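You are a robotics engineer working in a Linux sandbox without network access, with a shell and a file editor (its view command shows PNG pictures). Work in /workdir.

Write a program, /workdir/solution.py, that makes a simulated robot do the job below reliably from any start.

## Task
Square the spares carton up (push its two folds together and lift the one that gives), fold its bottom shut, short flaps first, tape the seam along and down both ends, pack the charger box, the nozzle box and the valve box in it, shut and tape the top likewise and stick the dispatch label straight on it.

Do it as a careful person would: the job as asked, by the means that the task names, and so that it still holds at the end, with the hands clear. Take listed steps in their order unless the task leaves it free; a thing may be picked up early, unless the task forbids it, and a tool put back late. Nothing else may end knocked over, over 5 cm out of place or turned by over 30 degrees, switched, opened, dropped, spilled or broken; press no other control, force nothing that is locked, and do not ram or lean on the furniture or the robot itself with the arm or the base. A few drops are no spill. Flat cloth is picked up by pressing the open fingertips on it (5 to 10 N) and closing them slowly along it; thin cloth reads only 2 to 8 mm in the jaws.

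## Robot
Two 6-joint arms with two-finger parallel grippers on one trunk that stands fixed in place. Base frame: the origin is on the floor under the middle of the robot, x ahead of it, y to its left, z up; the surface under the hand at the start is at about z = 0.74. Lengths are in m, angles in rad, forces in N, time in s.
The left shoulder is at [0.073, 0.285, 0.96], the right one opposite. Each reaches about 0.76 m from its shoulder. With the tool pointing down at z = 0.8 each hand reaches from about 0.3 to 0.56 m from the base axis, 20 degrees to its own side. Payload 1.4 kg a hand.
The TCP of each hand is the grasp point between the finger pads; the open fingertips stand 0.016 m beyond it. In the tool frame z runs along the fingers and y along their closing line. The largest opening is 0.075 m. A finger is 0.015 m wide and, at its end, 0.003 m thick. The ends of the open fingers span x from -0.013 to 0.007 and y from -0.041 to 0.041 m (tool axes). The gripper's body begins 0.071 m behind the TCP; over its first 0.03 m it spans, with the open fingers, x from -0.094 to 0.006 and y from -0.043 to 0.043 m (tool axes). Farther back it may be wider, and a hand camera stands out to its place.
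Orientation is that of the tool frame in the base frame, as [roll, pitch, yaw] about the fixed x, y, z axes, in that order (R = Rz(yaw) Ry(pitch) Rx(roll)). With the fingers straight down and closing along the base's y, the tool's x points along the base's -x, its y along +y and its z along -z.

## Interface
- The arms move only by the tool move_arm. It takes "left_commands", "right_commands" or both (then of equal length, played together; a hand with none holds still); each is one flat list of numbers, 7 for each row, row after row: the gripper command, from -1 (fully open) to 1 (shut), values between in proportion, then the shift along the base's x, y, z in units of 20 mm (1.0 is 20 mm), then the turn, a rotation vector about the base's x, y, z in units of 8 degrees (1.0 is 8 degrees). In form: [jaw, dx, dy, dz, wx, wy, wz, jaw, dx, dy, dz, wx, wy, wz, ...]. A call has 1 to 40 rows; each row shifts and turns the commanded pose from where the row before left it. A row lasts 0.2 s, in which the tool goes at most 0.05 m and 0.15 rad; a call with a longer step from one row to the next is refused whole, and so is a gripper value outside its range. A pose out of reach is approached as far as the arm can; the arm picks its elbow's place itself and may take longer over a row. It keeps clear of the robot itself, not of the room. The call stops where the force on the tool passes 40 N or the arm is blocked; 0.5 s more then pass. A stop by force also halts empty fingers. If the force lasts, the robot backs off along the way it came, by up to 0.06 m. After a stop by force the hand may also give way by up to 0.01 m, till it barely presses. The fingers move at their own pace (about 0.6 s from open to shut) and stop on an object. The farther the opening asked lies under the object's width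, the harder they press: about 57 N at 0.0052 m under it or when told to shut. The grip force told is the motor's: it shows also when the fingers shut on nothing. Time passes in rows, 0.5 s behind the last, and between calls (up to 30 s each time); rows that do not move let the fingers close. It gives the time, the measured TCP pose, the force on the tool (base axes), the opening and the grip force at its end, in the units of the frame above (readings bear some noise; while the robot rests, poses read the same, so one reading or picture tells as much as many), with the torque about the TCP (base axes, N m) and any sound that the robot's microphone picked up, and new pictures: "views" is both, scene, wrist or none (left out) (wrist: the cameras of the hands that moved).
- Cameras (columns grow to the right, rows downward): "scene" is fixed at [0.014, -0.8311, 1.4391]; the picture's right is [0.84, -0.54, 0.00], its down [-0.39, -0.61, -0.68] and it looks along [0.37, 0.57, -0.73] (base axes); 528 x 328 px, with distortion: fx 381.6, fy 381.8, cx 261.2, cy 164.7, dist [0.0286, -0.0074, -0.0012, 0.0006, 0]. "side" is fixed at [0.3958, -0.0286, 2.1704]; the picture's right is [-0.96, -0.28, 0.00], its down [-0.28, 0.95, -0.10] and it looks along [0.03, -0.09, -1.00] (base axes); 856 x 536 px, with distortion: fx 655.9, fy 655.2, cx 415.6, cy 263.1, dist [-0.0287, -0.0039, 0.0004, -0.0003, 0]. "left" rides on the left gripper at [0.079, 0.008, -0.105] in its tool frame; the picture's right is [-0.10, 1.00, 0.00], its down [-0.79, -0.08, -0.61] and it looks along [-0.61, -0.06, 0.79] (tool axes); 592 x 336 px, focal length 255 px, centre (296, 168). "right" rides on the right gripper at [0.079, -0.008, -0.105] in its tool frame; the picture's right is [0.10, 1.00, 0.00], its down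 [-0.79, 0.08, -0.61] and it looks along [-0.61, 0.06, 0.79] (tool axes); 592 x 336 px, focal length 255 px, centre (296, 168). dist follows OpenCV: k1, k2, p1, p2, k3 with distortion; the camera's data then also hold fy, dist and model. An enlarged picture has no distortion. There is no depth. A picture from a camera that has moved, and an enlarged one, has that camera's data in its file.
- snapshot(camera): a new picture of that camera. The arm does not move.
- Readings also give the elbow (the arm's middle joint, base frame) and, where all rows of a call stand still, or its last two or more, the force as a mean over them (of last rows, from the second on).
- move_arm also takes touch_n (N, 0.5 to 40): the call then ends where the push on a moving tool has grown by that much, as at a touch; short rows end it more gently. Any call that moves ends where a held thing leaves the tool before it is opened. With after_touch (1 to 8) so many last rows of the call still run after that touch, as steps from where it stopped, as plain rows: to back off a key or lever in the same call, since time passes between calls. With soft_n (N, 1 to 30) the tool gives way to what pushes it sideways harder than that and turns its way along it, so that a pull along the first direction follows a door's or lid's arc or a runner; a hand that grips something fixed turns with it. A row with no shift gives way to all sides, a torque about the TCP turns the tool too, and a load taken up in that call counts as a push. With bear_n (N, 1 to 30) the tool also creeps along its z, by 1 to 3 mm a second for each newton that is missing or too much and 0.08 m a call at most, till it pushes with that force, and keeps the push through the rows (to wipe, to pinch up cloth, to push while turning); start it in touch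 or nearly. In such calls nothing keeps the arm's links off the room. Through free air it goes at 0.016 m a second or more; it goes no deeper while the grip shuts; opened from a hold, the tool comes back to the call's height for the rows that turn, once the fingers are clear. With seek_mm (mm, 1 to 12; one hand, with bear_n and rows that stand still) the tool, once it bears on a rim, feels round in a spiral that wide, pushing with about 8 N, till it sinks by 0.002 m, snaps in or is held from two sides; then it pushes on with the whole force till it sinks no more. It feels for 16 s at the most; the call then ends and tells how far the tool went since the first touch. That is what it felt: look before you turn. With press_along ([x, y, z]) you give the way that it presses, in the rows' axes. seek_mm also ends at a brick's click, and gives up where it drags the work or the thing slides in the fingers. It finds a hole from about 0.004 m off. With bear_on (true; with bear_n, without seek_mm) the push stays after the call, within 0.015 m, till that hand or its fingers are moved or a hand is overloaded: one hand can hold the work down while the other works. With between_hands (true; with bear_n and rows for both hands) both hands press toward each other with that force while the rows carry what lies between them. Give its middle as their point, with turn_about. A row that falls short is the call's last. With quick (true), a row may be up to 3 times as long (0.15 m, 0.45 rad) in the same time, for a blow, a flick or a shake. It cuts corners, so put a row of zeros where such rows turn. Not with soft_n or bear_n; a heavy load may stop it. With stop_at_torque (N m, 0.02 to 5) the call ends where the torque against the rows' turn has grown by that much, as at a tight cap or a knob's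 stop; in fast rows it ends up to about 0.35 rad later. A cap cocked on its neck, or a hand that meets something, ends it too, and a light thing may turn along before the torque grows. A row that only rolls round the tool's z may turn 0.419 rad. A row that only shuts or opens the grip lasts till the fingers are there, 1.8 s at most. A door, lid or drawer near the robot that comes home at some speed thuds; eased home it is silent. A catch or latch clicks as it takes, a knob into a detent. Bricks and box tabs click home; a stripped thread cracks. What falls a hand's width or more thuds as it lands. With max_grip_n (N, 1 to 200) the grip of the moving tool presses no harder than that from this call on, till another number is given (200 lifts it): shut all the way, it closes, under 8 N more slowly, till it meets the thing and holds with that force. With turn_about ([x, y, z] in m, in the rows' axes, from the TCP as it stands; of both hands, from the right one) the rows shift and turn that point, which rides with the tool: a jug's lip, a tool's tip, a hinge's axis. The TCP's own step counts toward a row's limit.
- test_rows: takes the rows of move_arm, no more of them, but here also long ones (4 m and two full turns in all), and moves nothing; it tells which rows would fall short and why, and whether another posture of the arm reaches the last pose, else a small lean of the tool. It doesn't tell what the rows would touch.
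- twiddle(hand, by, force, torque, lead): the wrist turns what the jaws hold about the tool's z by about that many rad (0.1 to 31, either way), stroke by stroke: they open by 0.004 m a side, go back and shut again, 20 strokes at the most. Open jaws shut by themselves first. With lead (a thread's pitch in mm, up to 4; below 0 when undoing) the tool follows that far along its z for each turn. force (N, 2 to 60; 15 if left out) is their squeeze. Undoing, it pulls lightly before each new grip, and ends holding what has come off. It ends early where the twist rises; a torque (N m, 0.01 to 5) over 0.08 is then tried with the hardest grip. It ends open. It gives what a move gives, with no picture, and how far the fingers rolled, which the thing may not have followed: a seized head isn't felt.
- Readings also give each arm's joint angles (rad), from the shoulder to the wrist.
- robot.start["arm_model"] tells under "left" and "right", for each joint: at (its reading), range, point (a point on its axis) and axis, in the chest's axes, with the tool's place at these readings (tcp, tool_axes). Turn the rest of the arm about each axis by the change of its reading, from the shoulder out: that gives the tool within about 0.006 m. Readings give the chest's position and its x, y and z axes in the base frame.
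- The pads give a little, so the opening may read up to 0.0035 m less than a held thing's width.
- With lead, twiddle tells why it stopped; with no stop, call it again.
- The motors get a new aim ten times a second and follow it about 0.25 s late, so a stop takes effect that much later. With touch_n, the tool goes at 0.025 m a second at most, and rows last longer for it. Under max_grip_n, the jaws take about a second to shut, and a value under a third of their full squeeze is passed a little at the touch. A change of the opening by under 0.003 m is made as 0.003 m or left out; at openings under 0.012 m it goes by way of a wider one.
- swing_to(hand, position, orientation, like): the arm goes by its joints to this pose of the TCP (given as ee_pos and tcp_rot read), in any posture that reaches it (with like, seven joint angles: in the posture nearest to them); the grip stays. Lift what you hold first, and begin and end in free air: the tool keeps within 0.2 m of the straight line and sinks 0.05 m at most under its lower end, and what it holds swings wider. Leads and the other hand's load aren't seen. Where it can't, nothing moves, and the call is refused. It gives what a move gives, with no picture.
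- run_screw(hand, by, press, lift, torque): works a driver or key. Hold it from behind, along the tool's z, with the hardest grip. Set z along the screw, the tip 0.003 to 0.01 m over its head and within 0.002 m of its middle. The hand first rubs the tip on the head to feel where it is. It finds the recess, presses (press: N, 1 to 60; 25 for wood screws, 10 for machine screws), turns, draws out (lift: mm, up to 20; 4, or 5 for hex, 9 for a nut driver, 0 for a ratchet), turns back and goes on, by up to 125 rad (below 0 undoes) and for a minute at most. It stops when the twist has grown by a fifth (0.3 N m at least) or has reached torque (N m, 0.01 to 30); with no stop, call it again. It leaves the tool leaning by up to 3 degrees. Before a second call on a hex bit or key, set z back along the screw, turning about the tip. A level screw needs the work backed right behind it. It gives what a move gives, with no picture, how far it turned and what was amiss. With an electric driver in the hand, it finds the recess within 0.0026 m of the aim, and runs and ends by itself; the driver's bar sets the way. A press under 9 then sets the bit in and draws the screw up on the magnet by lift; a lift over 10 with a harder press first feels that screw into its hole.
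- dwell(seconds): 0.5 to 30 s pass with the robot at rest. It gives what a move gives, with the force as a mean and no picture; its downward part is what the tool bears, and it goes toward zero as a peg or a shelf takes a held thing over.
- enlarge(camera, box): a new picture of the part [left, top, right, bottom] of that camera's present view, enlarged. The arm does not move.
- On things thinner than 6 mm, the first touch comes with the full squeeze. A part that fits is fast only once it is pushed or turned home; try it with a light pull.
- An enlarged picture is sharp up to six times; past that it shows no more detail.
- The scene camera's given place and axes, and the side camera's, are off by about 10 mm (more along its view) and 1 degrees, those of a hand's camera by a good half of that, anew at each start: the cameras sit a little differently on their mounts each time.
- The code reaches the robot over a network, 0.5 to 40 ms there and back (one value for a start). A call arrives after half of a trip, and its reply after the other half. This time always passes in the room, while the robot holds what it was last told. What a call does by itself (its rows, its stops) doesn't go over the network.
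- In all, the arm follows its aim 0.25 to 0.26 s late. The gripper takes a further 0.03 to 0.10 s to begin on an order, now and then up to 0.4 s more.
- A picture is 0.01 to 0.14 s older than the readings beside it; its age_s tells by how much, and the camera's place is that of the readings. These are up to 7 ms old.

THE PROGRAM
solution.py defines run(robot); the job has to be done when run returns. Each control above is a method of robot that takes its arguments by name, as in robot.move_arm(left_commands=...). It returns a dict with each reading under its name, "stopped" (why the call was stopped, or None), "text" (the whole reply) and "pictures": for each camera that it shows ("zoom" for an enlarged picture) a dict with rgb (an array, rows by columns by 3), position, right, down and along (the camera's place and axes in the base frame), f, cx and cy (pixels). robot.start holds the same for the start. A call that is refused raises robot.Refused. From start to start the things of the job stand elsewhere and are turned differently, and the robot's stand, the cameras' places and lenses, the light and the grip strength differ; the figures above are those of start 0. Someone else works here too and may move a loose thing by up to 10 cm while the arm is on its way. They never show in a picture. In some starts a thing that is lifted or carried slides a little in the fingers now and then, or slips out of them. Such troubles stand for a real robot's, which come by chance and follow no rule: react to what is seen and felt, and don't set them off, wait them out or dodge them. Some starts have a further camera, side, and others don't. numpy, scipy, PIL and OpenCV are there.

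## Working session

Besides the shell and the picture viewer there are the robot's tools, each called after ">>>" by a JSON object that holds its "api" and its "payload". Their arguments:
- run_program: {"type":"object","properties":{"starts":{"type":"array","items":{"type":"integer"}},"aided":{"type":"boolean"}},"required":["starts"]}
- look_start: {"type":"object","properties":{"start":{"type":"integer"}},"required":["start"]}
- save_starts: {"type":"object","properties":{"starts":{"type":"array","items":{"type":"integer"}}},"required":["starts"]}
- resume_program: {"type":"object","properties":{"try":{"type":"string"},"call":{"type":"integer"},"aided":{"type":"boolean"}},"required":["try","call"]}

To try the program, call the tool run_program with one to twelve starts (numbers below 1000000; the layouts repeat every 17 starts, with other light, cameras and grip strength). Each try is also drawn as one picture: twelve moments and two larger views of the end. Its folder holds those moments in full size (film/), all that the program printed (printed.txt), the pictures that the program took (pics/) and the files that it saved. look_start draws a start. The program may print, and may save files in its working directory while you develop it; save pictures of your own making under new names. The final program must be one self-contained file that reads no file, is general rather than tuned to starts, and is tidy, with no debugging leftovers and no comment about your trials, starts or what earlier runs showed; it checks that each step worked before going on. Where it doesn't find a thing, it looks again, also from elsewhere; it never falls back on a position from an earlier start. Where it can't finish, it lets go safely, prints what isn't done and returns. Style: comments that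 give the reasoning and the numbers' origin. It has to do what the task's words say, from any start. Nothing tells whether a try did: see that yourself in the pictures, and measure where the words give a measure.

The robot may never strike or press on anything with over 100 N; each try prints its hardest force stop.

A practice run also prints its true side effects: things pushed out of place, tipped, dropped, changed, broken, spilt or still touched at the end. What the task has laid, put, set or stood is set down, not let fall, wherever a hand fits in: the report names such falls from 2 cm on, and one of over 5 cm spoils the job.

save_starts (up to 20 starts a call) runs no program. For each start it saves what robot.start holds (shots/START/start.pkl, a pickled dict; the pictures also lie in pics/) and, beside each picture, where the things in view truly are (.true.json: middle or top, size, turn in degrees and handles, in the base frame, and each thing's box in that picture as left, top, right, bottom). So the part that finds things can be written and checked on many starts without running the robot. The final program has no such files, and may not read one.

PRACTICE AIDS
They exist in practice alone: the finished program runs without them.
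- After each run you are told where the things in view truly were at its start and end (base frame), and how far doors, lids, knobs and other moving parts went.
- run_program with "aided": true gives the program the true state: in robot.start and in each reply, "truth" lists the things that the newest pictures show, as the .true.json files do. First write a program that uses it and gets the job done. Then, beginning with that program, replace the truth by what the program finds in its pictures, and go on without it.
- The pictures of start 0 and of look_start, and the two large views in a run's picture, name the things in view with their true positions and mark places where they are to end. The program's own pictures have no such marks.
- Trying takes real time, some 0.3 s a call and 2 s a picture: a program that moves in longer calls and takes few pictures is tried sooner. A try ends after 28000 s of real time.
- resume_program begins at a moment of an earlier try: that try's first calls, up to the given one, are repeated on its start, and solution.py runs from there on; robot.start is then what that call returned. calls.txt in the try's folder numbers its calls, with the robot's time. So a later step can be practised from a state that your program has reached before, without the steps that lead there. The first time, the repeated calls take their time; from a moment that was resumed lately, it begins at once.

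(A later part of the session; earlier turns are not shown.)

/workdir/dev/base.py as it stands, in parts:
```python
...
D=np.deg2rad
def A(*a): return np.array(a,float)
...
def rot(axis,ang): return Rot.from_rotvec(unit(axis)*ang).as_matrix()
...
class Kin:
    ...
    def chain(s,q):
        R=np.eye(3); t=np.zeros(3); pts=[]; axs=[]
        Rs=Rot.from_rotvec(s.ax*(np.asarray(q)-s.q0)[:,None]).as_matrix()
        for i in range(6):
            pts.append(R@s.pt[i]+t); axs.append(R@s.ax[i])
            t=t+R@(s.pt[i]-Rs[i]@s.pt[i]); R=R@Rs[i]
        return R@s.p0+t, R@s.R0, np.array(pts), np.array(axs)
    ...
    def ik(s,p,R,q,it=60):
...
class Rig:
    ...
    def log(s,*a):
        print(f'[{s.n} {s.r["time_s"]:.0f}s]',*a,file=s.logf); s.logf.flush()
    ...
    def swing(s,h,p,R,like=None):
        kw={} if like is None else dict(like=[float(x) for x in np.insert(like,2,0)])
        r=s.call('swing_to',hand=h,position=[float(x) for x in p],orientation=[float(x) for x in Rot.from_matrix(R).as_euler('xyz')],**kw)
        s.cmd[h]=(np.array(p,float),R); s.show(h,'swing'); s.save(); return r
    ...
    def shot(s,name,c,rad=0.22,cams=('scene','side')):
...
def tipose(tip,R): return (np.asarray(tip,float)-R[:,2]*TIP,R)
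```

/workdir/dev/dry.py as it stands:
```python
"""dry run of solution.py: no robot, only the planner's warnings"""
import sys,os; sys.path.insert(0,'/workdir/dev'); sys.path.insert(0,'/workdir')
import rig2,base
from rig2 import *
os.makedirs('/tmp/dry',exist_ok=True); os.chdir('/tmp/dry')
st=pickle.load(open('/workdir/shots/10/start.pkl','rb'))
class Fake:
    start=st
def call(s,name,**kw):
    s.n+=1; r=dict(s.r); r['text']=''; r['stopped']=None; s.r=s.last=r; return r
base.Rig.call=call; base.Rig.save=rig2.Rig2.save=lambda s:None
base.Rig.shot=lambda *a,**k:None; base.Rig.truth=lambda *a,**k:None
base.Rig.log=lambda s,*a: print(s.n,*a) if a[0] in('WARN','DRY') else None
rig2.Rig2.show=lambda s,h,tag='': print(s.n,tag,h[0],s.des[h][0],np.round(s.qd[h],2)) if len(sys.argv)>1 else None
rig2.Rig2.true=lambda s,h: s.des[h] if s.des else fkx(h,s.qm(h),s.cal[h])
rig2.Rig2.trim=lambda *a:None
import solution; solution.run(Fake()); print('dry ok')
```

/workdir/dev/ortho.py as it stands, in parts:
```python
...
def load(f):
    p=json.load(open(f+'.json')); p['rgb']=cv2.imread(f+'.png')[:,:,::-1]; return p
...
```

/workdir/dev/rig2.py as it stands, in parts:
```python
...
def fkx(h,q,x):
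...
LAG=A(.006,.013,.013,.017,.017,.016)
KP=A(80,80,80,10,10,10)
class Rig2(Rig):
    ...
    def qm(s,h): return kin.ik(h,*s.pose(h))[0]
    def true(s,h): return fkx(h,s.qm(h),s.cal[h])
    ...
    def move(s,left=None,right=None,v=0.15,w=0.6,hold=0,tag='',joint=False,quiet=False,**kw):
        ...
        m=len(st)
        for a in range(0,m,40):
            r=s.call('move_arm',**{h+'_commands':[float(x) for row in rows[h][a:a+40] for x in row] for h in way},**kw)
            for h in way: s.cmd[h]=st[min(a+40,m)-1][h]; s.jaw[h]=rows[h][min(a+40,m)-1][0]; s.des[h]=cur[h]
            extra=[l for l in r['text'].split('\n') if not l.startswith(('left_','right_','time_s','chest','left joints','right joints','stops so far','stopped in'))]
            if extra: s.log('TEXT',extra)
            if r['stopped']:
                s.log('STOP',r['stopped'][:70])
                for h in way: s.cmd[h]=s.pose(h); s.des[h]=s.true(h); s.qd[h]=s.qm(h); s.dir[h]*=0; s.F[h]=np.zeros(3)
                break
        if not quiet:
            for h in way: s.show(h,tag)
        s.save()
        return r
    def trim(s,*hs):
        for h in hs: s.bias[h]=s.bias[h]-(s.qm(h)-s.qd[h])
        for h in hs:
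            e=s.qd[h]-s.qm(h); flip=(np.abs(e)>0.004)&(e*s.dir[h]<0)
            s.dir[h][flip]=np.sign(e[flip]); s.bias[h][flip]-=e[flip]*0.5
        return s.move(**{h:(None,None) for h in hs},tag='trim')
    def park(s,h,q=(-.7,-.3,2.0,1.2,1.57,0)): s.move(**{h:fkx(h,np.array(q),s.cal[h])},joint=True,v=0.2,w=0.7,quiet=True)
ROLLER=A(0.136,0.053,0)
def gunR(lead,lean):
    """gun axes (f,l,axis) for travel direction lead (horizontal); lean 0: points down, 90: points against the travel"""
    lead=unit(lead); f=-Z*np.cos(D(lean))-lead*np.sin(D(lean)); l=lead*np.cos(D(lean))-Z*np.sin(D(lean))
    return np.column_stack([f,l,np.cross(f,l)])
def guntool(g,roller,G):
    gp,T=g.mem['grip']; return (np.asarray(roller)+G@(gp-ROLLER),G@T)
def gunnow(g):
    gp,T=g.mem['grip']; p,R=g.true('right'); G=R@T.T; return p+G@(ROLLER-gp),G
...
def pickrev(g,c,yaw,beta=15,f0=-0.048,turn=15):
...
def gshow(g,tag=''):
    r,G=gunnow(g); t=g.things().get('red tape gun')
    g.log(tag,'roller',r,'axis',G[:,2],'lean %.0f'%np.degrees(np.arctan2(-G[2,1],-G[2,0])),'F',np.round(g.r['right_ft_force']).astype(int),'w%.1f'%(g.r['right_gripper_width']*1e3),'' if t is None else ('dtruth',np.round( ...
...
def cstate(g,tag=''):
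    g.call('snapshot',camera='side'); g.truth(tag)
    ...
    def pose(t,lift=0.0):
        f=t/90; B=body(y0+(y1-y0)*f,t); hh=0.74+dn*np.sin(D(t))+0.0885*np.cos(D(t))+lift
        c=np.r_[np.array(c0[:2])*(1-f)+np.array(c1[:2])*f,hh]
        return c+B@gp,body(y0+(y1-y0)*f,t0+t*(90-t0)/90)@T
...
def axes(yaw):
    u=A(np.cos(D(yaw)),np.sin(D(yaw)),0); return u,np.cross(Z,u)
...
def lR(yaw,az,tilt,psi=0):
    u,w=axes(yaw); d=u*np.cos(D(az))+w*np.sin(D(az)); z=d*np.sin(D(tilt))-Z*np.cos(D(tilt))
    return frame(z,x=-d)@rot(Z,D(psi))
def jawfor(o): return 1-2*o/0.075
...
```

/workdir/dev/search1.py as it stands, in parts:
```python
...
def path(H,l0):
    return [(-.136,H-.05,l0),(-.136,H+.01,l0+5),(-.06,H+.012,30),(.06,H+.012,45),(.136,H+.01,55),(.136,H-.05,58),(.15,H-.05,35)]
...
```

```bash
cd /workdir; dev/l 2 170
```

```text
/workdir/runs/029_start10 5
[145 190s]  l [ 0.525 -0.136  0.989] err [ -2   1 -13] deg [ 1.3  1.6 -0.5] F [ 7 -5  3] w0.0 q [ 0.7   0.8   0.91  0.43  1.32 -0.18]
[145 190s]  r [ 0.319 -0.254  1.004] err [3 8 0] deg [0.4 1.3 1.6] F [-1 -2  2] w0.0 q [-0.11 -0.28  2.02  1.07  0.9  -1.08]
[146 191s] trim l [ 0.528 -0.136  0.995] err [ 1  1 -6] deg [0.2 0.7 0.7] F [ 6 -5  1] w0.0 q [ 0.7   0.79  0.93  0.4   1.33 -0.17]
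[146 191s] trim r [ 0.316 -0.256  1.   ] err [ 0  6 -5] deg [-0.   1.   1.3] F [2 0 2] w0.0 q [-0.12 -0.29  2.05  1.06  0.9  -1.08]
[148 191s] T pre c:[0.349, -0.235, 0.876] y-64 t90 bbf:0.2 fbf:-1.4 bw:92.3 lbf:83.2 rbf:84.5 lw:87.7 rw:87.7 btf:1.9 ftf:1.2 ltf:1.2
[149 194s]  l [ 0.476 -0.161  0.994] err [22 12  6] deg [-0.8 -2.6  3. ] F [12 -1  6] w0.0 q [ 0.83  0.63  1.24  0.18  1.49 -0.1 ]
[149 194s]  r [ 0.363 -0.231  0.98 ] err [-27  -5 -13] deg [-0.9  8.4 -1.1] F [-10  -6   5] w0.0 q [ 0.01 -0.05  1.91  0.96  0.97 -0.88]
[151 194s] T 50 c:[0.357, -0.234, 0.876] y-64 t90 fbf:23.5 bbf:29.5 lbf:84.3 rbf:85.4 bw:90.4 lw:89.6 rw:89.6 ftf:-3.9 btf:6.6 ltf:1.2
[152 196s]  l [ 0.423 -0.138  0.936] err [ 1  6 -7] deg [0.7 0.5 1.8] F [ 3 -2  7] w0.0 q [ 0.87  0.5   1.64 -0.04  1.49 -0.07]
[152 196s]  r [ 0.388 -0.227  0.945] err [-36  27  -3] deg [7.5 9.7 2.2] F [-2  5 10] w0.0 q [-0.05  0.12  1.92  0.87  0.8  -0.97]
[154 196s] T 90 c:[0.358, -0.234, 0.876] y-63 t90 fbf:84.5 lbf:90.0 bbf:90.3 lw:89.3 rbf:90.0 bw:90.7 rw:89.3 ltf:1.2 ftf:-3.7 btf:6.3
[155 198s] STOP stopped in row 9 (left hand): the arm was blocked (hand on something o
[155 198s]  l [ 0.402 -0.141  0.941] err [0 0 0] deg [0. 0. 0.] F [0 0 1] w39.9 q [ 0.91  0.44  1.71 -0.08  1.51 -0.06]
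[157 198s] T both c:[0.353, -0.237, 0.876] y-63 t90 lbf:89.7 fbf:89.7 rbf:89.7 bbf:86.9 lw:89.3 rw:89.3 bw:90.7 ltf:1.2 ftf:-0.1 rtf:-0.1
[158 200s]  r [ 0.409 -0.265  1.056] err [10 23 27] deg [ 6.5 -3.7  3. ] F [-1  1 -1] w0.0 q [-0.17  0.05  1.59  1.16  0.76 -1.14]
[160 200s] T end c:[0.352, -0.237, 0.876] y-63 t90 lbf:89.2 bbf:77.1 fbf:78.9 lw:89.3 bw:90.7 rbf:89.1 ltf:1.2 rw:89.3 btf:2.7 ftf:0.0
```

View /workdir/pics/sheet.png

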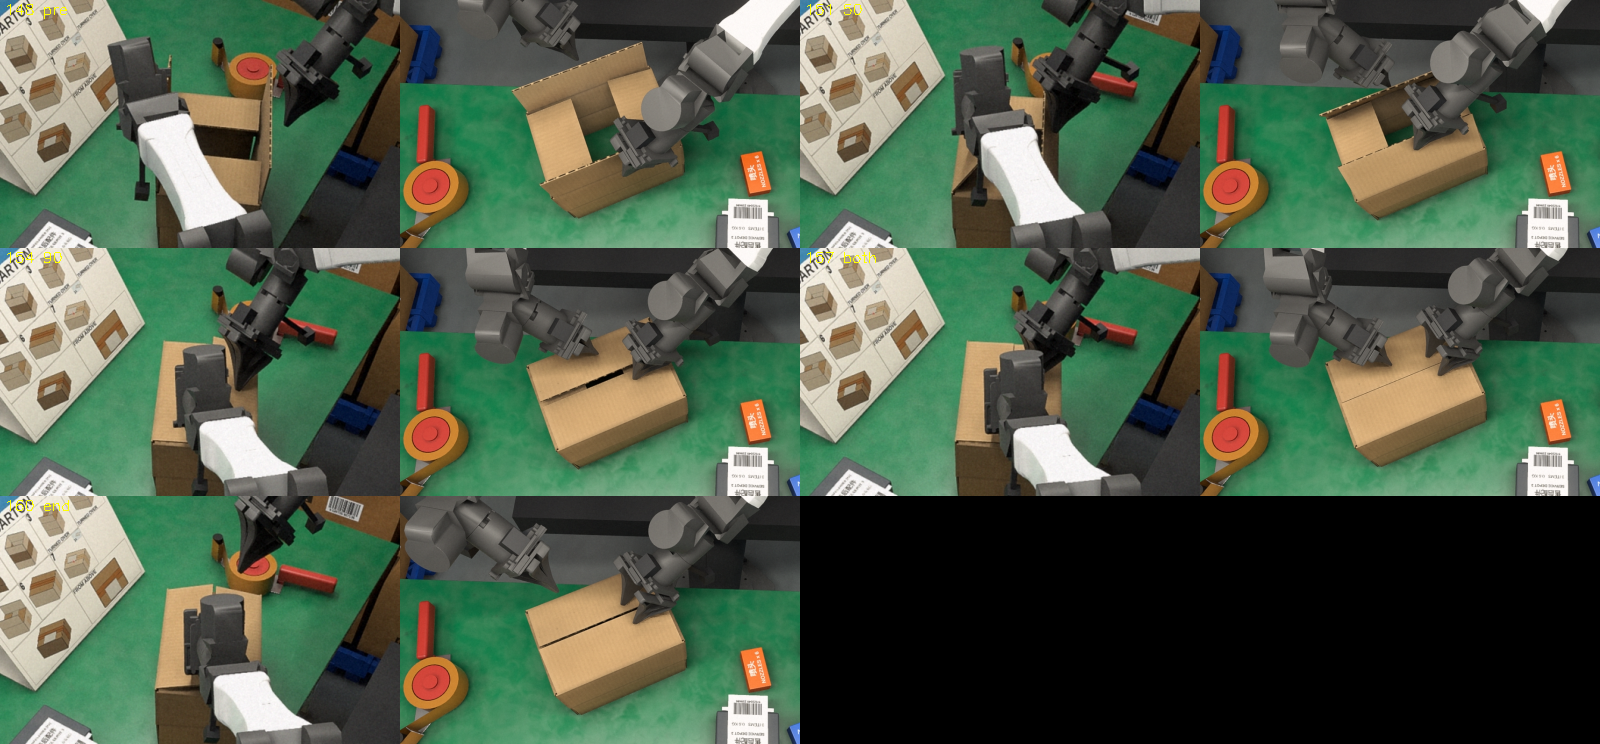

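```bash
cd /workdir
cat > solution.py <<'E'
import sys; sys.path.insert(0,'/workdir/dev')
from rig2 import *
def run(robot):
    g=Rig2(robot,10,'/workdir/runs/029_start10/state_160.pkl')
    c=A(.431,-.199); yaw=-63; hz=.928; u,w=axes(yaw)
    g.move(left=(g.des['left'][0]-Z*0.005,None,None,-Z*6),v=0.03); cstate(g)
    g.move(right=(g.des['right'][0]+u*0.15,None),quiet=True)
    pickrev(g,(0.479,-0.576,0.769),10)
    lead=-u; top=A(*c,.93)
    def P(s,dz,lam,F=None): return (*guntool(g,top+lead*s+Z*dz,gunR(lead,lam)),1,np.zeros(3) if F is None else F)
    g.move(right=(g.des['right'][0]+Z*0.08,None),quiet=True)
    g.move(right=P(-.2,0.0,-40),joint=True,v=0.12,w=0.5)
    g.move(right=P(-.16,-0.05,-40),v=0.08); g.trim('right')
    g.shot('pre',top-lead*.12,.16); gshow(g)
E
python3 dev/dry.py v
```

```text
161  l [ 0.402 -0.141  0.936] [ 0.91  0.45  1.72 -0.1   1.51 -0.06]
162 WARN {'right J4'}
163 WARN {'right J4'}
167  r [ 0.435 -0.602  0.767] [-0.86  0.89  1.49  0.65  1.34  1.86]
168  r [ 0.435 -0.602  0.767] [-0.86  0.89  1.49  0.65  1.34  1.86]
169  r [ 0.435 -0.602  0.887] [-0.86  0.71  1.31  1.01  1.34  1.87]
171  r [ 0.59  -0.506  1.048] [-0.66  0.83  0.91  0.45  0.35  0.1 ]
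172  r [ 0.571 -0.47   0.998] [-0.62  0.67  1.39  0.08  0.37  0.16]
dry ok
```

```bash
cd /workdir; python3 - <<'E'
s=open('solution.py').read()
s=s.replace("g.move(right=(g.des['right'][0]+u*0.15,None),quiet=True)","g.move(right=(A(.42,-.45,1.0),lR(-90,90,30)),joint=True,quiet=True)")
s+="""    g.move(right=[P(-.138,-.05,-40),P(-.1355,-.05,-40,lead*5)],v=0.03,hold=3); g.shot('press',top-lead*.12,.12); gshow(g)
    g.move(right=P(-.1355,-.015,-35,lead*5),v=0.03); g.shot('up',top-lead*.12,.12); gshow(g)
    g.move(right=[P(-.1235-.012*np.cos(a),.012*np.sin(a),-30+np.degrees(a)*.55,5*(lead*np.cos(a)-Z*np.sin(a))) for a in np.linspace(0,np.pi/2,4)],v=0.03,w=0.3); g.shot('corner',top-lead*.12,.12); gshow(g)
    g.move(right=P(-.05,.012,25,-Z*7),v=0.03); g.shot('top',top-lead*.12,.12); gshow(g)
"""
open('solution.py','w').write(s)
E
python3 dev/dry.py
```

```text
dry ok
```

>>> {"api": "resume_program", "payload": {"try": "runs/029_start10", "call": 160, "aided": true}}

```text
start 10: the program ran to its end; ended at 241 s after 26 calls; force stops 0; side effects: spares carton back bottom is still touched; spares carton front bottom is still touched; picture: runs/030_start10/film.png
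truly, at the start (base frame, m): spares carton middle [0.445, -0.135, 0.742], turned -90.0 degrees; charger box middle [0.581, 0.213, 0.76], turned -68.0 degrees; spares carton inside top [0.4, -0.135, 0.828], turned -90.0 degrees; nozzle box middle [0.454, 0.089, 0.756], turned -167.0 degrees; valve box middle [0.403, 0.227, 0.758], turned -20.0 degrees; dispatch label middle [0.58, 0.07, 0.815], turned -90.0 degrees; spares carton front bottom flap middle [0.351, -0.135, 0.742], turned to 0.0 degrees (shut 90.0, open 0.0); spares carton left bottom flap middle [0.355, -0.1, 0.749], turned to 0.0 degrees (shut 90.0, open 0.0); spares carton back bottom flap middle [0.351, -0.305, 0.752], turned to 0.0 degrees (shut 90.0, open 0.0); spares carton left wall middle [0.445, -0.1, 0.749], turned to 2.0 degrees (shut 90.0, open 0.0); spares carton back wall middle [0.445, -0.305, 0.752], turned to 178.0 degrees (shut 90.0, open 0.0); spares carton front top flap middle [0.539, -0.135, 0.742], turned to 0.0 degrees (shut 90.0, open 0.0); spares carton left top flap middle [0.535, -0.1, 0.749], turned to 0.0 degrees (shut 90.0, open 0.0); spares carton back top flap middle [0.539, -0.305, 0.752], turned to 0.0 degrees (shut 90.0, open 0.0); label feeder middle [0.606, 0.07, 0.777], turned -90.0 degrees; red tape gun middle [0.479, -0.576, 0.769], turned 10.0 degrees
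truly, at the end (base frame, m): spares carton middle [0.352, -0.237, 0.876], turned -63.0 degrees; charger box middle [0.581, 0.213, 0.76], turned -68.0 degrees; spares carton inside top [0.43, -0.198, 0.921], turned -63.0 degrees; nozzle box middle [0.454, 0.089, 0.756], turned -167.0 degrees; valve box middle [0.403, 0.227, 0.758], turned -20.0 degrees; dispatch label middle [0.58, 0.07, 0.815], turned -90.0 degrees; spares carton left bottom flap middle [0.395, -0.129, 0.924], turned to 89.6 degrees (shut 90.0, open 0.0); spares carton back bottom flap middle [0.47, -0.18, 0.93], turned to 86.1 degrees (shut 90.0, open 0.0); spares carton front bottom flap middle [0.391, -0.217, 0.93], turned to 86.5 degrees (shut 90.0, open 0.0); spares carton left wall middle [0.376, -0.09, 0.876], turned to 89.3 degrees (shut 90.0, open 0.0); spares carton back wall middle [0.509, -0.161, 0.876], turned to 90.7 degrees (shut 90.0, open 0.0); spares carton right bottom flap middle [0.466, -0.269, 0.924], turned to 89.5 degrees (shut 90.0, open 0.0); spares carton left top flap middle [0.377, -0.091, 0.787], turned to 1.2 degrees (shut 90.0, open 0.0); spares carton back top flap middle [0.507, -0.162, 0.783], turned to 2.6 degrees (shut 90.0, open 0.0); spares carton right wall middle [0.485, -0.308, 0.876], turned to 89.3 degrees (shut 90.0, open 0.0); spares carton right top flap middle [0.485, -0.308, 0.787], turned to -0.1 degrees (shut 90.0, open 0.0)
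truly, parts that move: spares carton front bottom flap turns from 90 (shut) to 0 (open) degrees: 0 at the start, -1.4 to 89.7 on the way, 86.5 at the end; spares carton left bottom flap turns from 90 (shut) to 0 (open) degrees: 0 at the start, 0 to 90 on the way, 89.6 at the end; spares carton back bottom flap turns from 90 (shut) to 0 (open) degrees: 0 at the start, -1.5 to 90.3 on the way, 86.1 at the end; spares carton left wall turns from 90 (shut) to 0 (open) degrees: 2 at the start, 2 to 89.6 on the way, 89.3 at the end; spares carton back wall turns from 90 (shut) to 0 (open) degrees: 178 at the start, 90.4 to 178 on the way, 90.7 at the end; spares carton front top flap turns from 90 (shut) to 0 (open) degrees: 0 at the start, -3.9 to 1.2 on the way, 0 at the end; spares carton left top flap turns from 90 (shut) to 0 (open) degrees: 0 at the start, 0 to 1.2 on the way, 1.2 at the end; spares carton back top flap turns from 90 (shut) to 0 (open) degrees: 0 at the start, 0 to 6.6 on the way, 2.6 at the end
```

```bash
cd /workdir; dev/l 2 170
```

```text
/workdir/runs/030_start10 5
[161 201s]  l [ 0.403 -0.143  0.942] err [ 1 -2  6] deg [-1.2 -0.8 -0.1] F [0 0 8] w40.3 q [ 0.91  0.44  1.73 -0.12  1.51 -0.06]
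[162 201s] T  c:[0.352, -0.237, 0.876] y-63 t90 lbf:89.5 bbf:84.4 fbf:85.1 lw:89.3 bw:90.7 rbf:89.5 ltf:1.2 btf:2.7 ftf:0.0 rw:89.3
[166 211s]  r [ 0.432 -0.575  0.804] err [-2 27 37] deg [-6.5  4.4 -0.8] F [-2  0  5] w63.8 q [-0.78  0.7   1.64  0.65  1.48  1.95]
[167 213s]  r [ 0.441 -0.587  0.806] err [ 6 15 39] deg [-9.3  2.4 -1.5] F [-3  1  4] w0.0 q [-0.78  0.7   1.64  0.59  1.49  1.96]
[168 215s]  r [ 0.448 -0.579  0.935] err [13 23 48] deg [-7.1  0.1 -1.2] F [-1  0 -2] w0.0 q [-0.77  0.55  1.37  1.    1.44  1.96]
[170 222s]  r [ 0.588 -0.477  1.107] err [-2 29 58] deg [  2.9 -10.8  -0.5] F [-6  4 -1] w0.0 q [-0.63  0.63  1.28 -0.31  0.32  0.6 ]
[171 224s]  r [ 0.574 -0.445  1.043] err [ 3 25 44] deg [ 3.7 -8.9 -0.7] F [ 4 -3 -1] w0.0 q [-0.59  0.58  1.6  -0.53  0.36  0.59]
[172 225s] trim r [ 0.568 -0.453  1.025] err [-3 17 27] deg [ 1.2 -6.5 -0.5] F [-2  2 -2] w0.0 q [-0.61  0.58  1.58 -0.33  0.36  0.41]
[174 225s] T pre c:[0.352, -0.237, 0.876] y-63 t90 lbf:89.6 bbf:85.6 fbf:86.2 lw:89.3 bw:90.7 rbf:89.5 ltf:1.2 btf:2.6 rw:89.3 rtf:-0.1
[174 225s]  roller [ 0.515 -0.321  0.903] axis [0.889 0.445 0.111] lean -38 F [-2  2 -2] w0.0 
[175 227s]  r [ 0.544 -0.403  1.022] err [-16  45  24] deg [10.9  0.8  2.5] F [ 4 -3  0] w0.0 q [-0.56  0.49  1.75 -0.41  0.32  0.61]
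[177 227s] T press c:[0.352, -0.237, 0.876] y-63 t90 lbf:89.6 bbf:85.7 fbf:86.2 lw:89.3 bw:90.7 rbf:89.5 ltf:1.2 rw:89.3 btf:2.6 rtf:-0.1
[177 227s]  roller [ 0.469 -0.258  0.931] axis [0.871 0.486 0.078] lean -50 F [ 4 -3  0] w0.0 
[178 230s]  r [ 0.533 -0.389  1.072] err [-22  50  27] deg [10.5  0.2  4.8] F [ 0 -1 -2] w0.0 q [-0.54  0.36  1.7  -0.19  0.33  0.47]
[180 230s] T up c:[0.352, -0.237, 0.876] y-63 t90 lbf:89.6 bbf:85.8 fbf:86.3 lw:89.3 bw:90.7 rbf:89.5 ltf:1.2 btf:2.6 rw:89.3 rtf:-0.1
[180 230s]  roller [ 0.459 -0.254  0.965] axis [0.85  0.519 0.087] lean -44 F [ 0 -1 -2] w0.0 
[181 237s]  r [ 0.471 -0.275  1.135] err [-5  8  7] deg [-8.   2.6  8. ] F [ 3 -1  2] w0.0 q [-0.09 -0.24  1.89  0.3   1.03 -0.66]
[183 237s] T corner c:[0.352, -0.237, 0.876] y-63 t90 lbf:89.6 bbf:86.0 fbf:86.4 lw:89.3 bw:90.7 rbf:89.5 ltf:1.2 btf:2.6 rw:89.3 rtf:-0.1
[183 237s]  roller [ 0.479 -0.325  0.954] axis [ 0.817  0.566 -0.109] lean 25 F [ 3 -1  2] w0.0 
[184 241s]  r [ 0.427 -0.199  1.112] err [ -8   3 -11] deg [-11.5   7.6   8.5] F [4 0 2] w0.0 q [ 0.26 -0.37  2.01  0.34  1.4  -0.65]
[186 241s] T top c:[0.352, -0.237, 0.876] y-63 t90 lbf:89.6 bbf:86.1 fbf:86.5 lw:89.3 bw:90.7 rbf:89.5 ltf:1.2 btf:2.6 rw:89.3 rtf:-0.1
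[186 241s]  roller [ 0.431 -0.275  0.941] axis [ 0.801  0.558 -0.215] lean 31 F [4 0 2] w0.0 
```

View /workdir/pics/sheet.png

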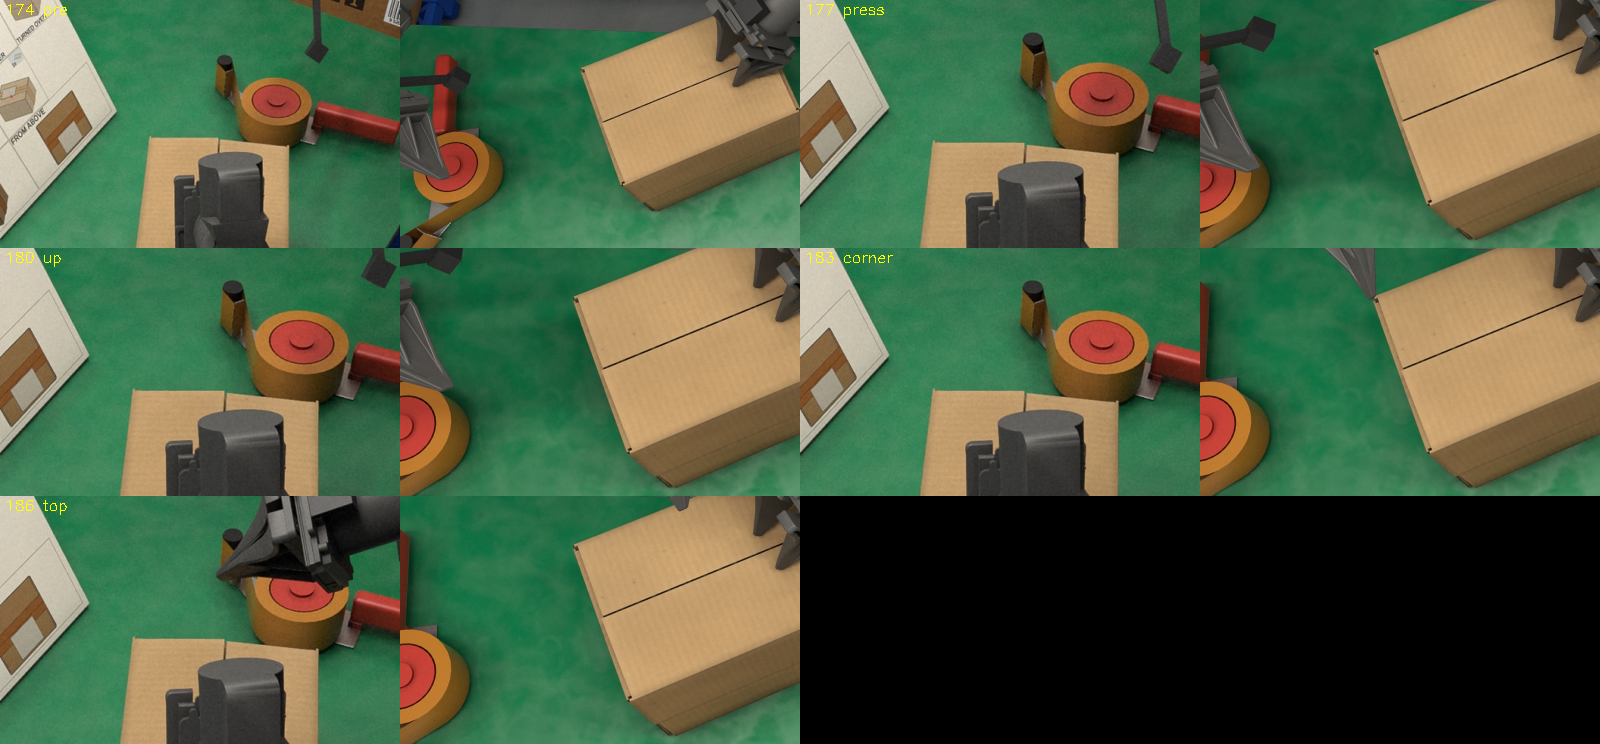

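```bash
cd /workdir; python3 - <<'E'
s=open('dev/rig2.py').read()
s=s.replace("for h in way: s.cmd[h]=s.pose(h); s.des[h]=s.true(h); s.qd[h]=s.qm(h); s.dir[h]*=0; s.F[h]=np.zeros(3)","for h in s.cmd: s.cmd[h]=s.pose(h); s.des[h]=s.true(h); s.qd[h]=s.qm(h); s.dir[h]*=0; s.F[h]=np.zeros(3)")
s=s.replace("    def park(s,","""    def resync(s,h):
        p,R=s.pose(h); s.swing(h,p+Z*0.01,R); s.qd[h]=kin.ik(h,*s.cmd[h])[0]; s.des[h]=fkx(h,s.qd[h],s.cal[h]); s.bias[h]=np.zeros(6); s.dir[h]=np.zeros(6)
    def park(s,""")
open('dev/rig2.py','w').write(s)
s=open('solution.py').read()
s=s.replace("    pickrev(","    g.resync('right'); pickrev(")
open('solution.py','w').write(s)
E
```

```text
(no output)
```

>>> {"api": "resume_program", "payload": {"try": "runs/029_start10", "call": 160, "aided": true}}

```text
start 10: the program ran to its end; ended at 242 s after 27 calls; force stops 0; side effects: spares carton back bottom is still touched; spares carton front bottom is still touched; spares gun is still touched; picture: runs/031_start10/film.png
truly, at the start (base frame, m): spares carton middle [0.445, -0.135, 0.742], turned -90.0 degrees; charger box middle [0.581, 0.213, 0.76], turned -68.0 degrees; spares carton inside top [0.4, -0.135, 0.828], turned -90.0 degrees; nozzle box middle [0.454, 0.089, 0.756], turned -167.0 degrees; valve box middle [0.403, 0.227, 0.758], turned -20.0 degrees; dispatch label middle [0.58, 0.07, 0.815], turned -90.0 degrees; spares carton front bottom flap middle [0.351, -0.135, 0.742], turned to 0.0 degrees (shut 90.0, open 0.0); spares carton left bottom flap middle [0.355, -0.1, 0.749], turned to 0.0 degrees (shut 90.0, open 0.0); spares carton back bottom flap middle [0.351, -0.305, 0.752], turned to 0.0 degrees (shut 90.0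, open 0.0); spares carton left wall middle [0.445, -0.1, 0.749], turned to 2.0 degrees (shut 90.0, open 0.0); spares carton back wall middle [0.445, -0.305, 0.752], turned to 178.0 degrees (shut 90.0, open 0.0); spares carton front top flap middle [0.539, -0.135, 0.742], turned to 0.0 degrees (shut 90.0, open 0.0); spares carton left top flap middle [0.535, -0.1, 0.749], turned to 0.0 degrees (shut 90.0, open 0.0); spares carton back top flap middle [0.539, -0.305, 0.752], turned to 0.0 degrees (shut 90.0, open 0.0); label feeder middle [0.606, 0.07, 0.777], turned -90.0 degrees; red tape gun middle [0.479, -0.576, 0.769], turned 10.0 degrees
truly, at the end (base frame, m): spares carton middle [0.345, -0.222, 0.888], turned -63.0 degrees; charger box middle [0.581, 0.213, 0.76], turned -68.0 degrees; spares carton inside top [0.42, -0.179, 0.932], turned -63.0 degrees; nozzle box middle [0.454, 0.089, 0.756], turned -167.0 degrees; valve box middle [0.403, 0.227, 0.758], turned -20.0 degrees; dispatch label middle [0.58, 0.07, 0.815], turned -90.0 degrees; spares carton left bottom flap middle [0.385, -0.111, 0.926], turned to 90.0 degrees (shut 90.0, open 0.0); spares carton back bottom flap middle [0.461, -0.162, 0.938], turned to 89.7 degrees (shut 90.0, open 0.0); spares carton front bottom flap middle [0.381, -0.198, 0.938], turned to 90.3 degrees (shut 90.0, open 0.0); red tape gun middle [0.456, -0.283, 1.07], turned -64.0 degrees; spares carton left wall middle [0.369, -0.076, 0.875], turned to 88.6 degrees (shut 90.0, open 0.0); spares carton back wall middle [0.502, -0.148, 0.888], turned to 91.4 degrees (shut 90.0, open 0.0); spares carton right bottom flap middle [0.457, -0.25, 0.942], turned to 90.0 degrees (shut 90.0, open 0.0); spares carton right wall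 middle [0.477, -0.293, 0.9], turned to 88.6 degrees (shut 90.0, open 0.0); spares carton left top flap middle [0.373, -0.085, 0.786], turned to 1.2 degrees (shut 90.0, open 0.0); spares carton back top flap middle [0.504, -0.157, 0.794], turned to 2.2 degrees (shut 90.0, open 0.0)
truly, parts that move: spares carton front bottom flap turns from 90 (shut) to 0 (open) degrees: 0 at the start, 0 to 90.3 on the way, 90.3 at the end; spares carton left bottom flap turns from 90 (shut) to 0 (open) degrees: 0 at the start, 0 to 90 on the way, 90 at the end; spares carton back bottom flap turns from 90 (shut) to 0 (open) degrees: 0 at the start, 0 to 89.7 on the way, 89.7 at the end; spares carton left wall turns from 90 (shut) to 0 (open) degrees: 2 at the start, 2 to 89.3 on the way, 88.6 at the end; spares carton back wall turns from 90 (shut) to 0 (open) degrees: 178 at the start, 90.7 to 178 on the way, 91.4 at the end; spares carton front top flap turns from 90 (shut) to 0 (open) degrees: 0 at the start, 0 to 0 on the way, 0 at the end; spares carton left top flap turns from 90 (shut) to 0 (open) degrees: 0 at the start, 0 to 1.2 on the way, 1.2 at the end; spares carton back top flap turns from 90 (shut) to 0 (open) degrees: 0 at the start, 0 to 2.7 on the way, 2.2 at the end
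```

```bash
cd /workdir; dev/l 2 170 | tail -22
```

```text
[164 204s] swing r [ 0.425 -0.428  1.032] err [ 5 22 32] deg [ 1.7 -7.4  2.4] F [-2  0 -2] w0.0 q [-0.43  0.05  1.65  0.82  1.28 -0.36]
[167 212s]  r [ 0.434 -0.605  0.77 ] err [-1 -3  3] deg [-0.3  0.3 -0.3] F [-1  0  1] w63.8 q [-0.87  0.89  1.49  0.66  1.35  1.87]
[168 214s]  r [ 0.434 -0.609  0.769] err [ 0 -8  2] deg [-1.2 -0.1 -1.3] F [ 0 -3  4] w21.7 q [-0.87  0.89  1.49  0.64  1.35  1.88]
[169 216s]  r [ 0.434 -0.605  0.883] err [ 0 -4 -4] deg [-0.3  0.4 -1.2] F [ 0  0 -8] w21.7 q [-0.86  0.71  1.32  1.    1.35  1.88]
[171 224s]  r [ 0.588 -0.505  1.061] err [-2  1 13] deg [-0.4 -0.7 -0.3] F [-6  6 -5] w21.7 q [-0.66  0.81  0.91  0.45  0.35  0.11]
[172 225s]  r [ 0.571 -0.47   0.993] err [ 0  0 -5] deg [1.1 0.8 0.5] F [ 4 -6 -4] w21.7 q [-0.62  0.69  1.38  0.09  0.36  0.16]
[173 226s] trim r [ 0.573 -0.472  1.001] err [ 2 -2  3] deg [-0.4 -0.9 -0.1] F [ 5 -6 -4] w21.7 q [-0.62  0.67  1.39  0.05  0.37  0.17]
[175 226s] T pre c:[0.352, -0.237, 0.876] y-63 t90 lbf:89.6 red tape gun:[0.567, -0.454, 0.942] y105 t96 bbf:86.0 fbf:86.5 lw:89.3 bw:90.7 rbf:89.5 ltf:1.2 btf:2.6 rw:89.
[175 226s]  roller [ 0.507 -0.344  0.881] axis [0.892 0.453 0.01 ] lean -39 F [ 5 -6 -4] w21.7 ('dtruth', array([  3.,   3., -11.]))
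[176 228s]  r [ 0.561 -0.449  1.   ] err [ 0 -1  2] deg [-0.4 -0.9  0. ] F [ 6 -8 -5] w21.7 q [-0.6   0.58  1.55 -0.04  0.39  0.2 ]
[178 228s] T press c:[0.353, -0.237, 0.876] y-63 t90 lbf:89.6 bbf:86.1 red tape gun:[0.555, -0.433, 0.943] y105 t96 fbf:86.5 lw:89.3 bw:90.7 rbf:89.6 ltf:1.2 btf:2.6 rw:8
[178 228s]  roller [ 0.495 -0.321  0.88 ] axis [0.891 0.454 0.01 ] lean -39 F [ 6 -8 -5] w21.7 ('dtruth', array([ 3.,  2., -9.]))
[179 231s]  r [ 0.552 -0.433  1.048] err [-3  5  3] deg [ 0.7 -0.7  1. ] F [ 3 -4 -6] w21.7 q [-0.58  0.47  1.52  0.09  0.41  0.15]
[181 231s] T up c:[0.349, -0.23, 0.882] y-63 t90 lbf:89.7 bbf:88.7 fbf:89.2 red tape gun:[0.549, -0.421, 0.988] y104 t97 lw:89.2 bw:90.8 rbf:89.7 ltf:1.2 rw:89.2 btf:2.5
[181 231s]  roller [ 0.489 -0.314  0.918] axis [0.883 0.469 0.017] lean -35 F [ 3 -4 -6] w21.7 ('dtruth', array([  4.,   1., -11.]))
[182 238s]  r [ 0.471 -0.293  1.103] err [ -5 -10 -25] deg [-1.2  4.  -2.4] F [ 4 -2 -1] w21.7 q [-0.1  -0.28  2.06  0.11  1.16 -0.48]
[184 238s] T corner c:[0.353, -0.236, 0.876] y-63 t90 lbf:89.7 red tape gun:[0.487, -0.327, 1.053] y-58 t92 fbf:89.0 bbf:88.9 lw:88.8 bw:91.2 rbf:89.7 ltf:1.2 btf:2.4 rw:
[184 238s]  roller [ 0.468 -0.323  0.918] axis [ 0.907  0.415 -0.072] lean 19 F [ 4 -2 -1] w21.7 ('dtruth', array([  7.,  -3., -10.]))
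[185 242s] TEXT ['heard: rip']
[185 242s]  r [ 0.439 -0.238  1.109] err [  4 -36 -15] deg [-6.5  0.6 -7.6] F [ 6 -6  0] w21.7 q [ 0.24 -0.44  2.19  0.06  1.62 -0.52]
[187 242s] T top c:[0.345, -0.222, 0.888] y-63 t90 lbf:90.0 bbf:89.7 fbf:90.3 red tape gun:[0.456, -0.283, 1.07] y-64 t92 lw:88.6 bw:91.4 rbf:90.0 rw:88.6 ltf:1.2 btf:2.2
[187 242s]  roller [ 0.449 -0.302  0.933] axis [ 0.943  0.329 -0.054] lean 31 F [ 6 -6  0] w21.7 ('dtruth', array([ 8., -6., -7.]))
```

View /workdir/pics/sheet.png

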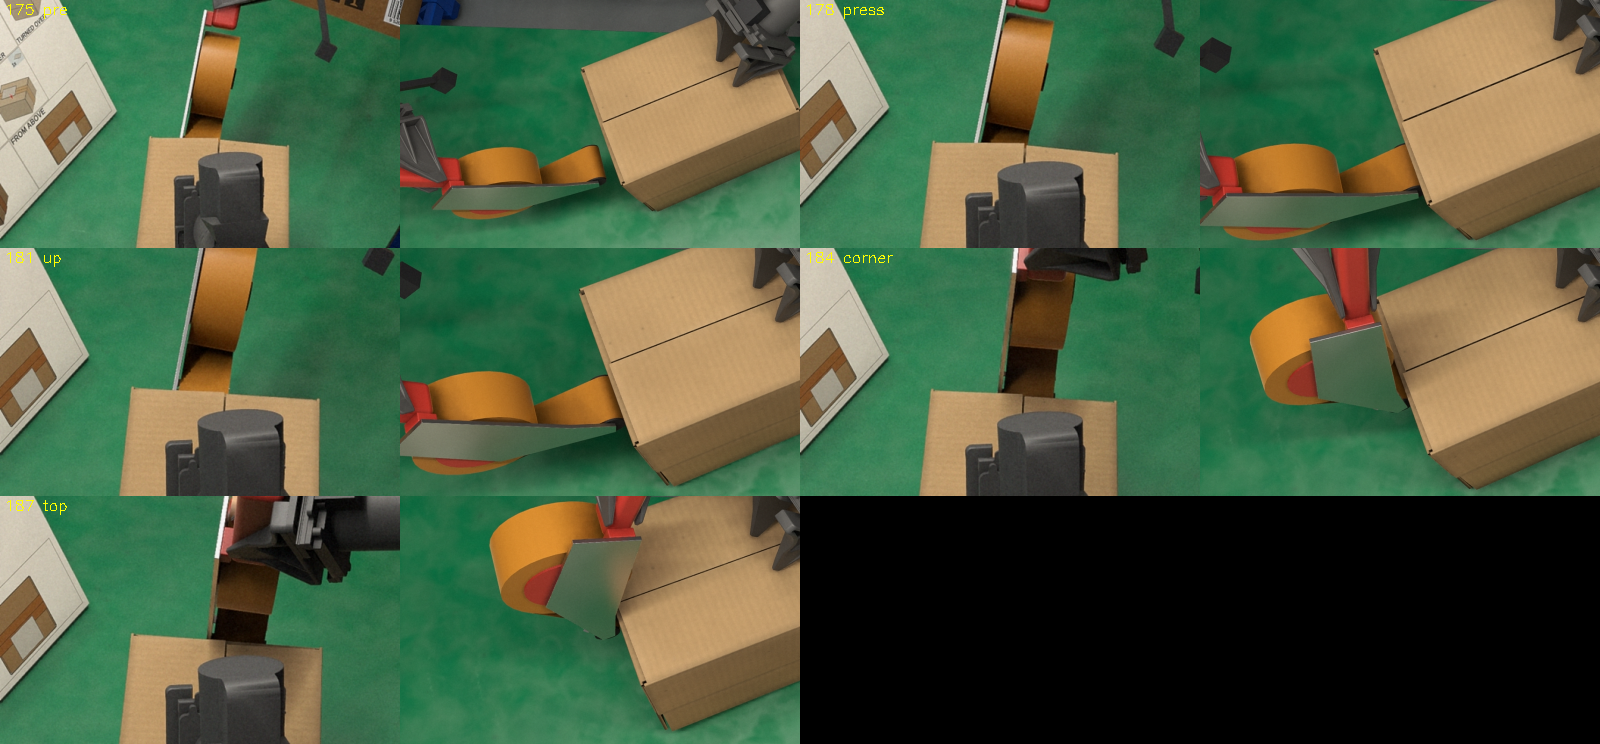

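```bash
cd /workdir; ls runs/031_start10/pics runs/031_start10/film; python3 - <<'E'
import cv2,numpy as np
d='/workdir/runs/031_start10/'
a=cv2.imread(d+'pics/187_zoom.png'); b=cv2.imread(d+'pics/186_zoom.png'); print(a.shape,b.shape)
cv2.imwrite('/workdir/pics/a.png',np.hstack([a,cv2.resize(b,a.shape[1::-1])]))
E
```

```text
runs/031_start10/film:
00_200s.png
01_200s.png
02_211s.png
03_211s.png
04_211s.png
05_224s.png
06_224s.png
07_238s.png
08_238s.png
09_238s.png
10_242s.png
11_242s.png

runs/031_start10/pics:
198_zoom.json
198_zoom.png
200_side.json
200_side.png
214_zoom.json
214_zoom.png
215_zoom.json
215_zoom.png
217_zoom.json
217_zoom.png
218_zoom.json
218_zoom.png
220_zoom.json
220_zoom.png
221_zoom.json
221_zoom.png
224_zoom.json
224_zoom.png
225_zoom.json
225_zoom.png
227_zoom.json
227_zoom.png
228_zoom.json
228_zoom.png[ WARN:0@0.006] global loadsave.cpp:275 findDecoder imread_('/workdir/runs/031_start10/pics/187_zoom.png'): can't open/read file: check file path/integrity
[ WARN:0@0.006] global loadsave.cpp:275 findDecoder imread_('/workdir/runs/031_start10/pics/186_zoom.png'): can't open/read file: check file path/integrity
Traceback (most recent call last):
  File "<stdin>", line 3, in <module>
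AttributeError: 'NoneType' object has no attribute 'shape'
```

View /workdir/runs/031_start10/film.png

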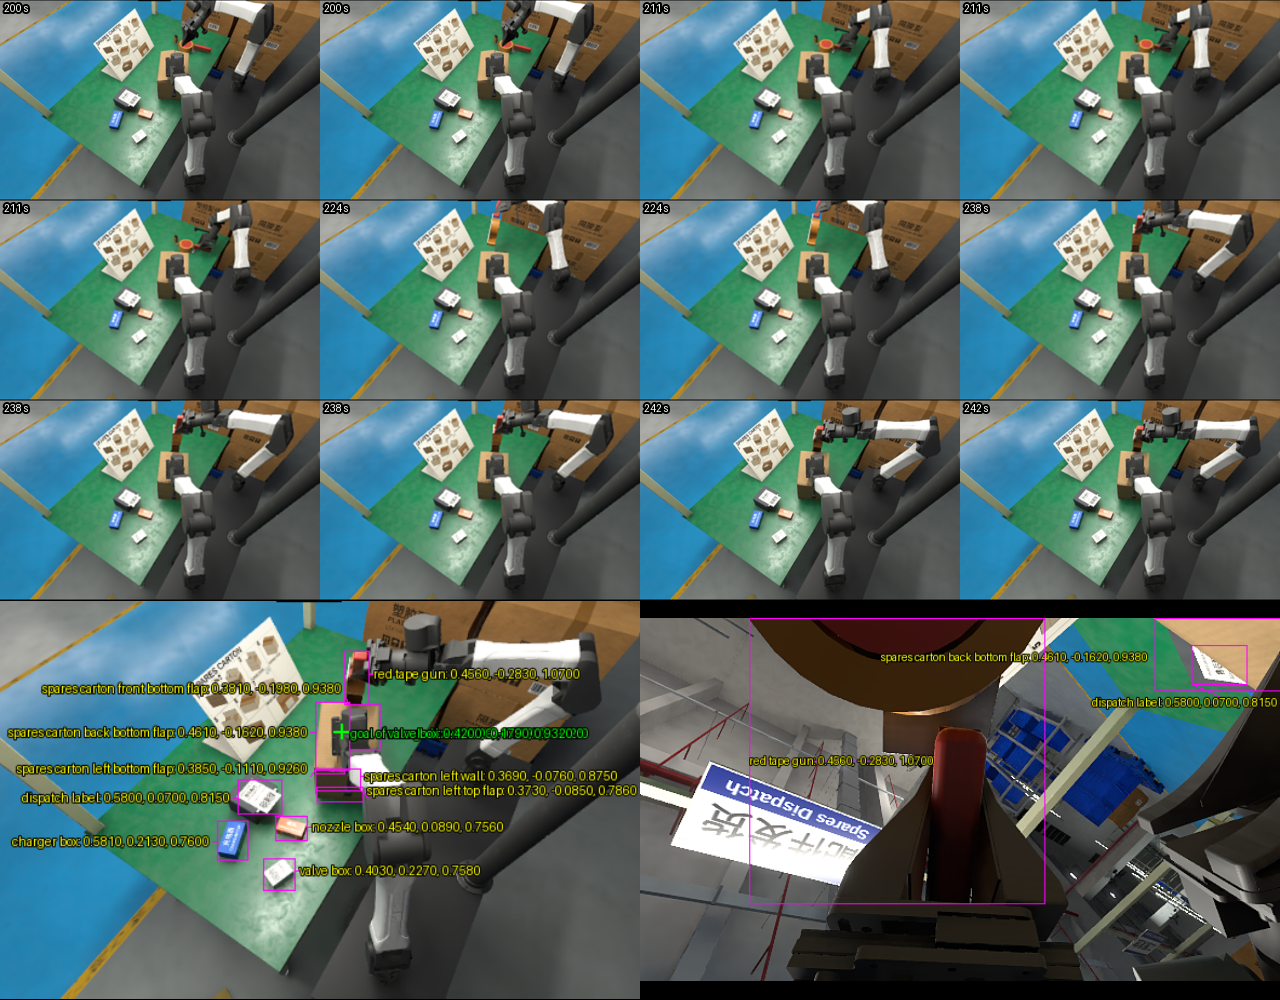

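```bash
cd /workdir; cat >> dev/rig2.py <<'E'
def fest(g,h):
    """force on the tool point from the joints' lag behind the command (friction of known direction removed)"""
    qc=kin.ik(h,*g.cmd[h])[0]; q=g.qm(h); p,R,pts,ax=kin.chain(h,q)
    tau=(qc-q-LAG*g.dir[h]-g.bias[h])*KP
    if g.load[h] is not None:
        m,c=g.load[h]; tau=tau-np.einsum('ij,ij->i',ax,np.cross(p+R@c-pts,Z*9.8*m))
    Jm=np.cross(ax,p+R@g.fpt[h]-pts); W=1/(LAG*KP)
    return np.linalg.lstsq(Jm*W[:,None],tau*W,rcond=None)[0]
def tshow(g,c,yaw,tag=''):
    u,w=axes(yaw); r,G=gunnow(g); d=r-A(*c,.93); F=fest(g,'right'); FL=fest(g,'left')
    g.log(tag,'roller s %.0f w %.0f z %.0f'%(-d@u*1e3,d@w*1e3,d[2]*1e3),'lean %.0f'%np.degrees(np.arctan2(G[:,0]@u,-G[2,0])),'push lead %.1f w %.1f z %.1f'%(-F@u,F@w,F[2]),'left z %.1f'%FL[2])
E
cat > solution.py <<'E'
import sys; sys.path.insert(0,'/workdir/dev')
from rig2 import *
def run(robot):
    g=Rig2(robot,10,'/workdir/runs/031_start10/state_175.pkl')
    c=A(.431,-.199); yaw=-63; hz=.928; u,w=axes(yaw); lead=-u; top=A(*c,.93)
    gp,T=g.mem['grip']; T=rot(Y,D(7.7))@T; g.mem['grip']=(gp+A(-.004,0,0),T); g.fpt['right']=T.T@(ROLLER-gp)
    tshow(g,c,yaw,'start')
    def P(s,dz,lam,F=None): return (*guntool(g,top+lead*s+Z*dz,gunR(lead,lam)),1,np.zeros(3) if F is None else F)
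    def Lh(du,F,up=0): return (*tipose(top+u*du+Z*(0.006+up),lR(yaw,8,50)),jawfor(0.04),-Z*F)
    def sh(n): g.shot(n,top-lead*.06,.13); tshow(g,c,yaw,n)
    g.move(left=[Lh(-.05,1,.008),Lh(.04,1,.008),Lh(.04,10)],v=0.04)
    g.move(right=P(-.16,-0.045,-30),v=0.08,quiet=True); g.trim('right'); sh('pre')
    g.move(right=[P(-.138,-.045,-30),P(-.1355,-.045,-30,lead*3)],v=0.03,hold=2,quiet=True); tshow(g,c,yaw,'press')
    for dz in(-.02,.0,.02,.04):
        g.move(right=P(-.1355,dz,-30,lead*2),v=0.03,quiet=True); tshow(g,c,yaw,'up'); cstate(g)
    sh('above')
    g.move(right=P(-.10,.04,-10),v=0.03,w=.3,quiet=True); sh('over')
    g.move(right=P(-.07,.03,5),v=0.03,w=.3,quiet=True); sh('over2')
    g.move(right=P(-.06,.012,5,lead*3-Z*5),v=0.03,quiet=True); sh('down')
E
python3 dev/dry.py | grep -v roller
```

```text
dry ok
```

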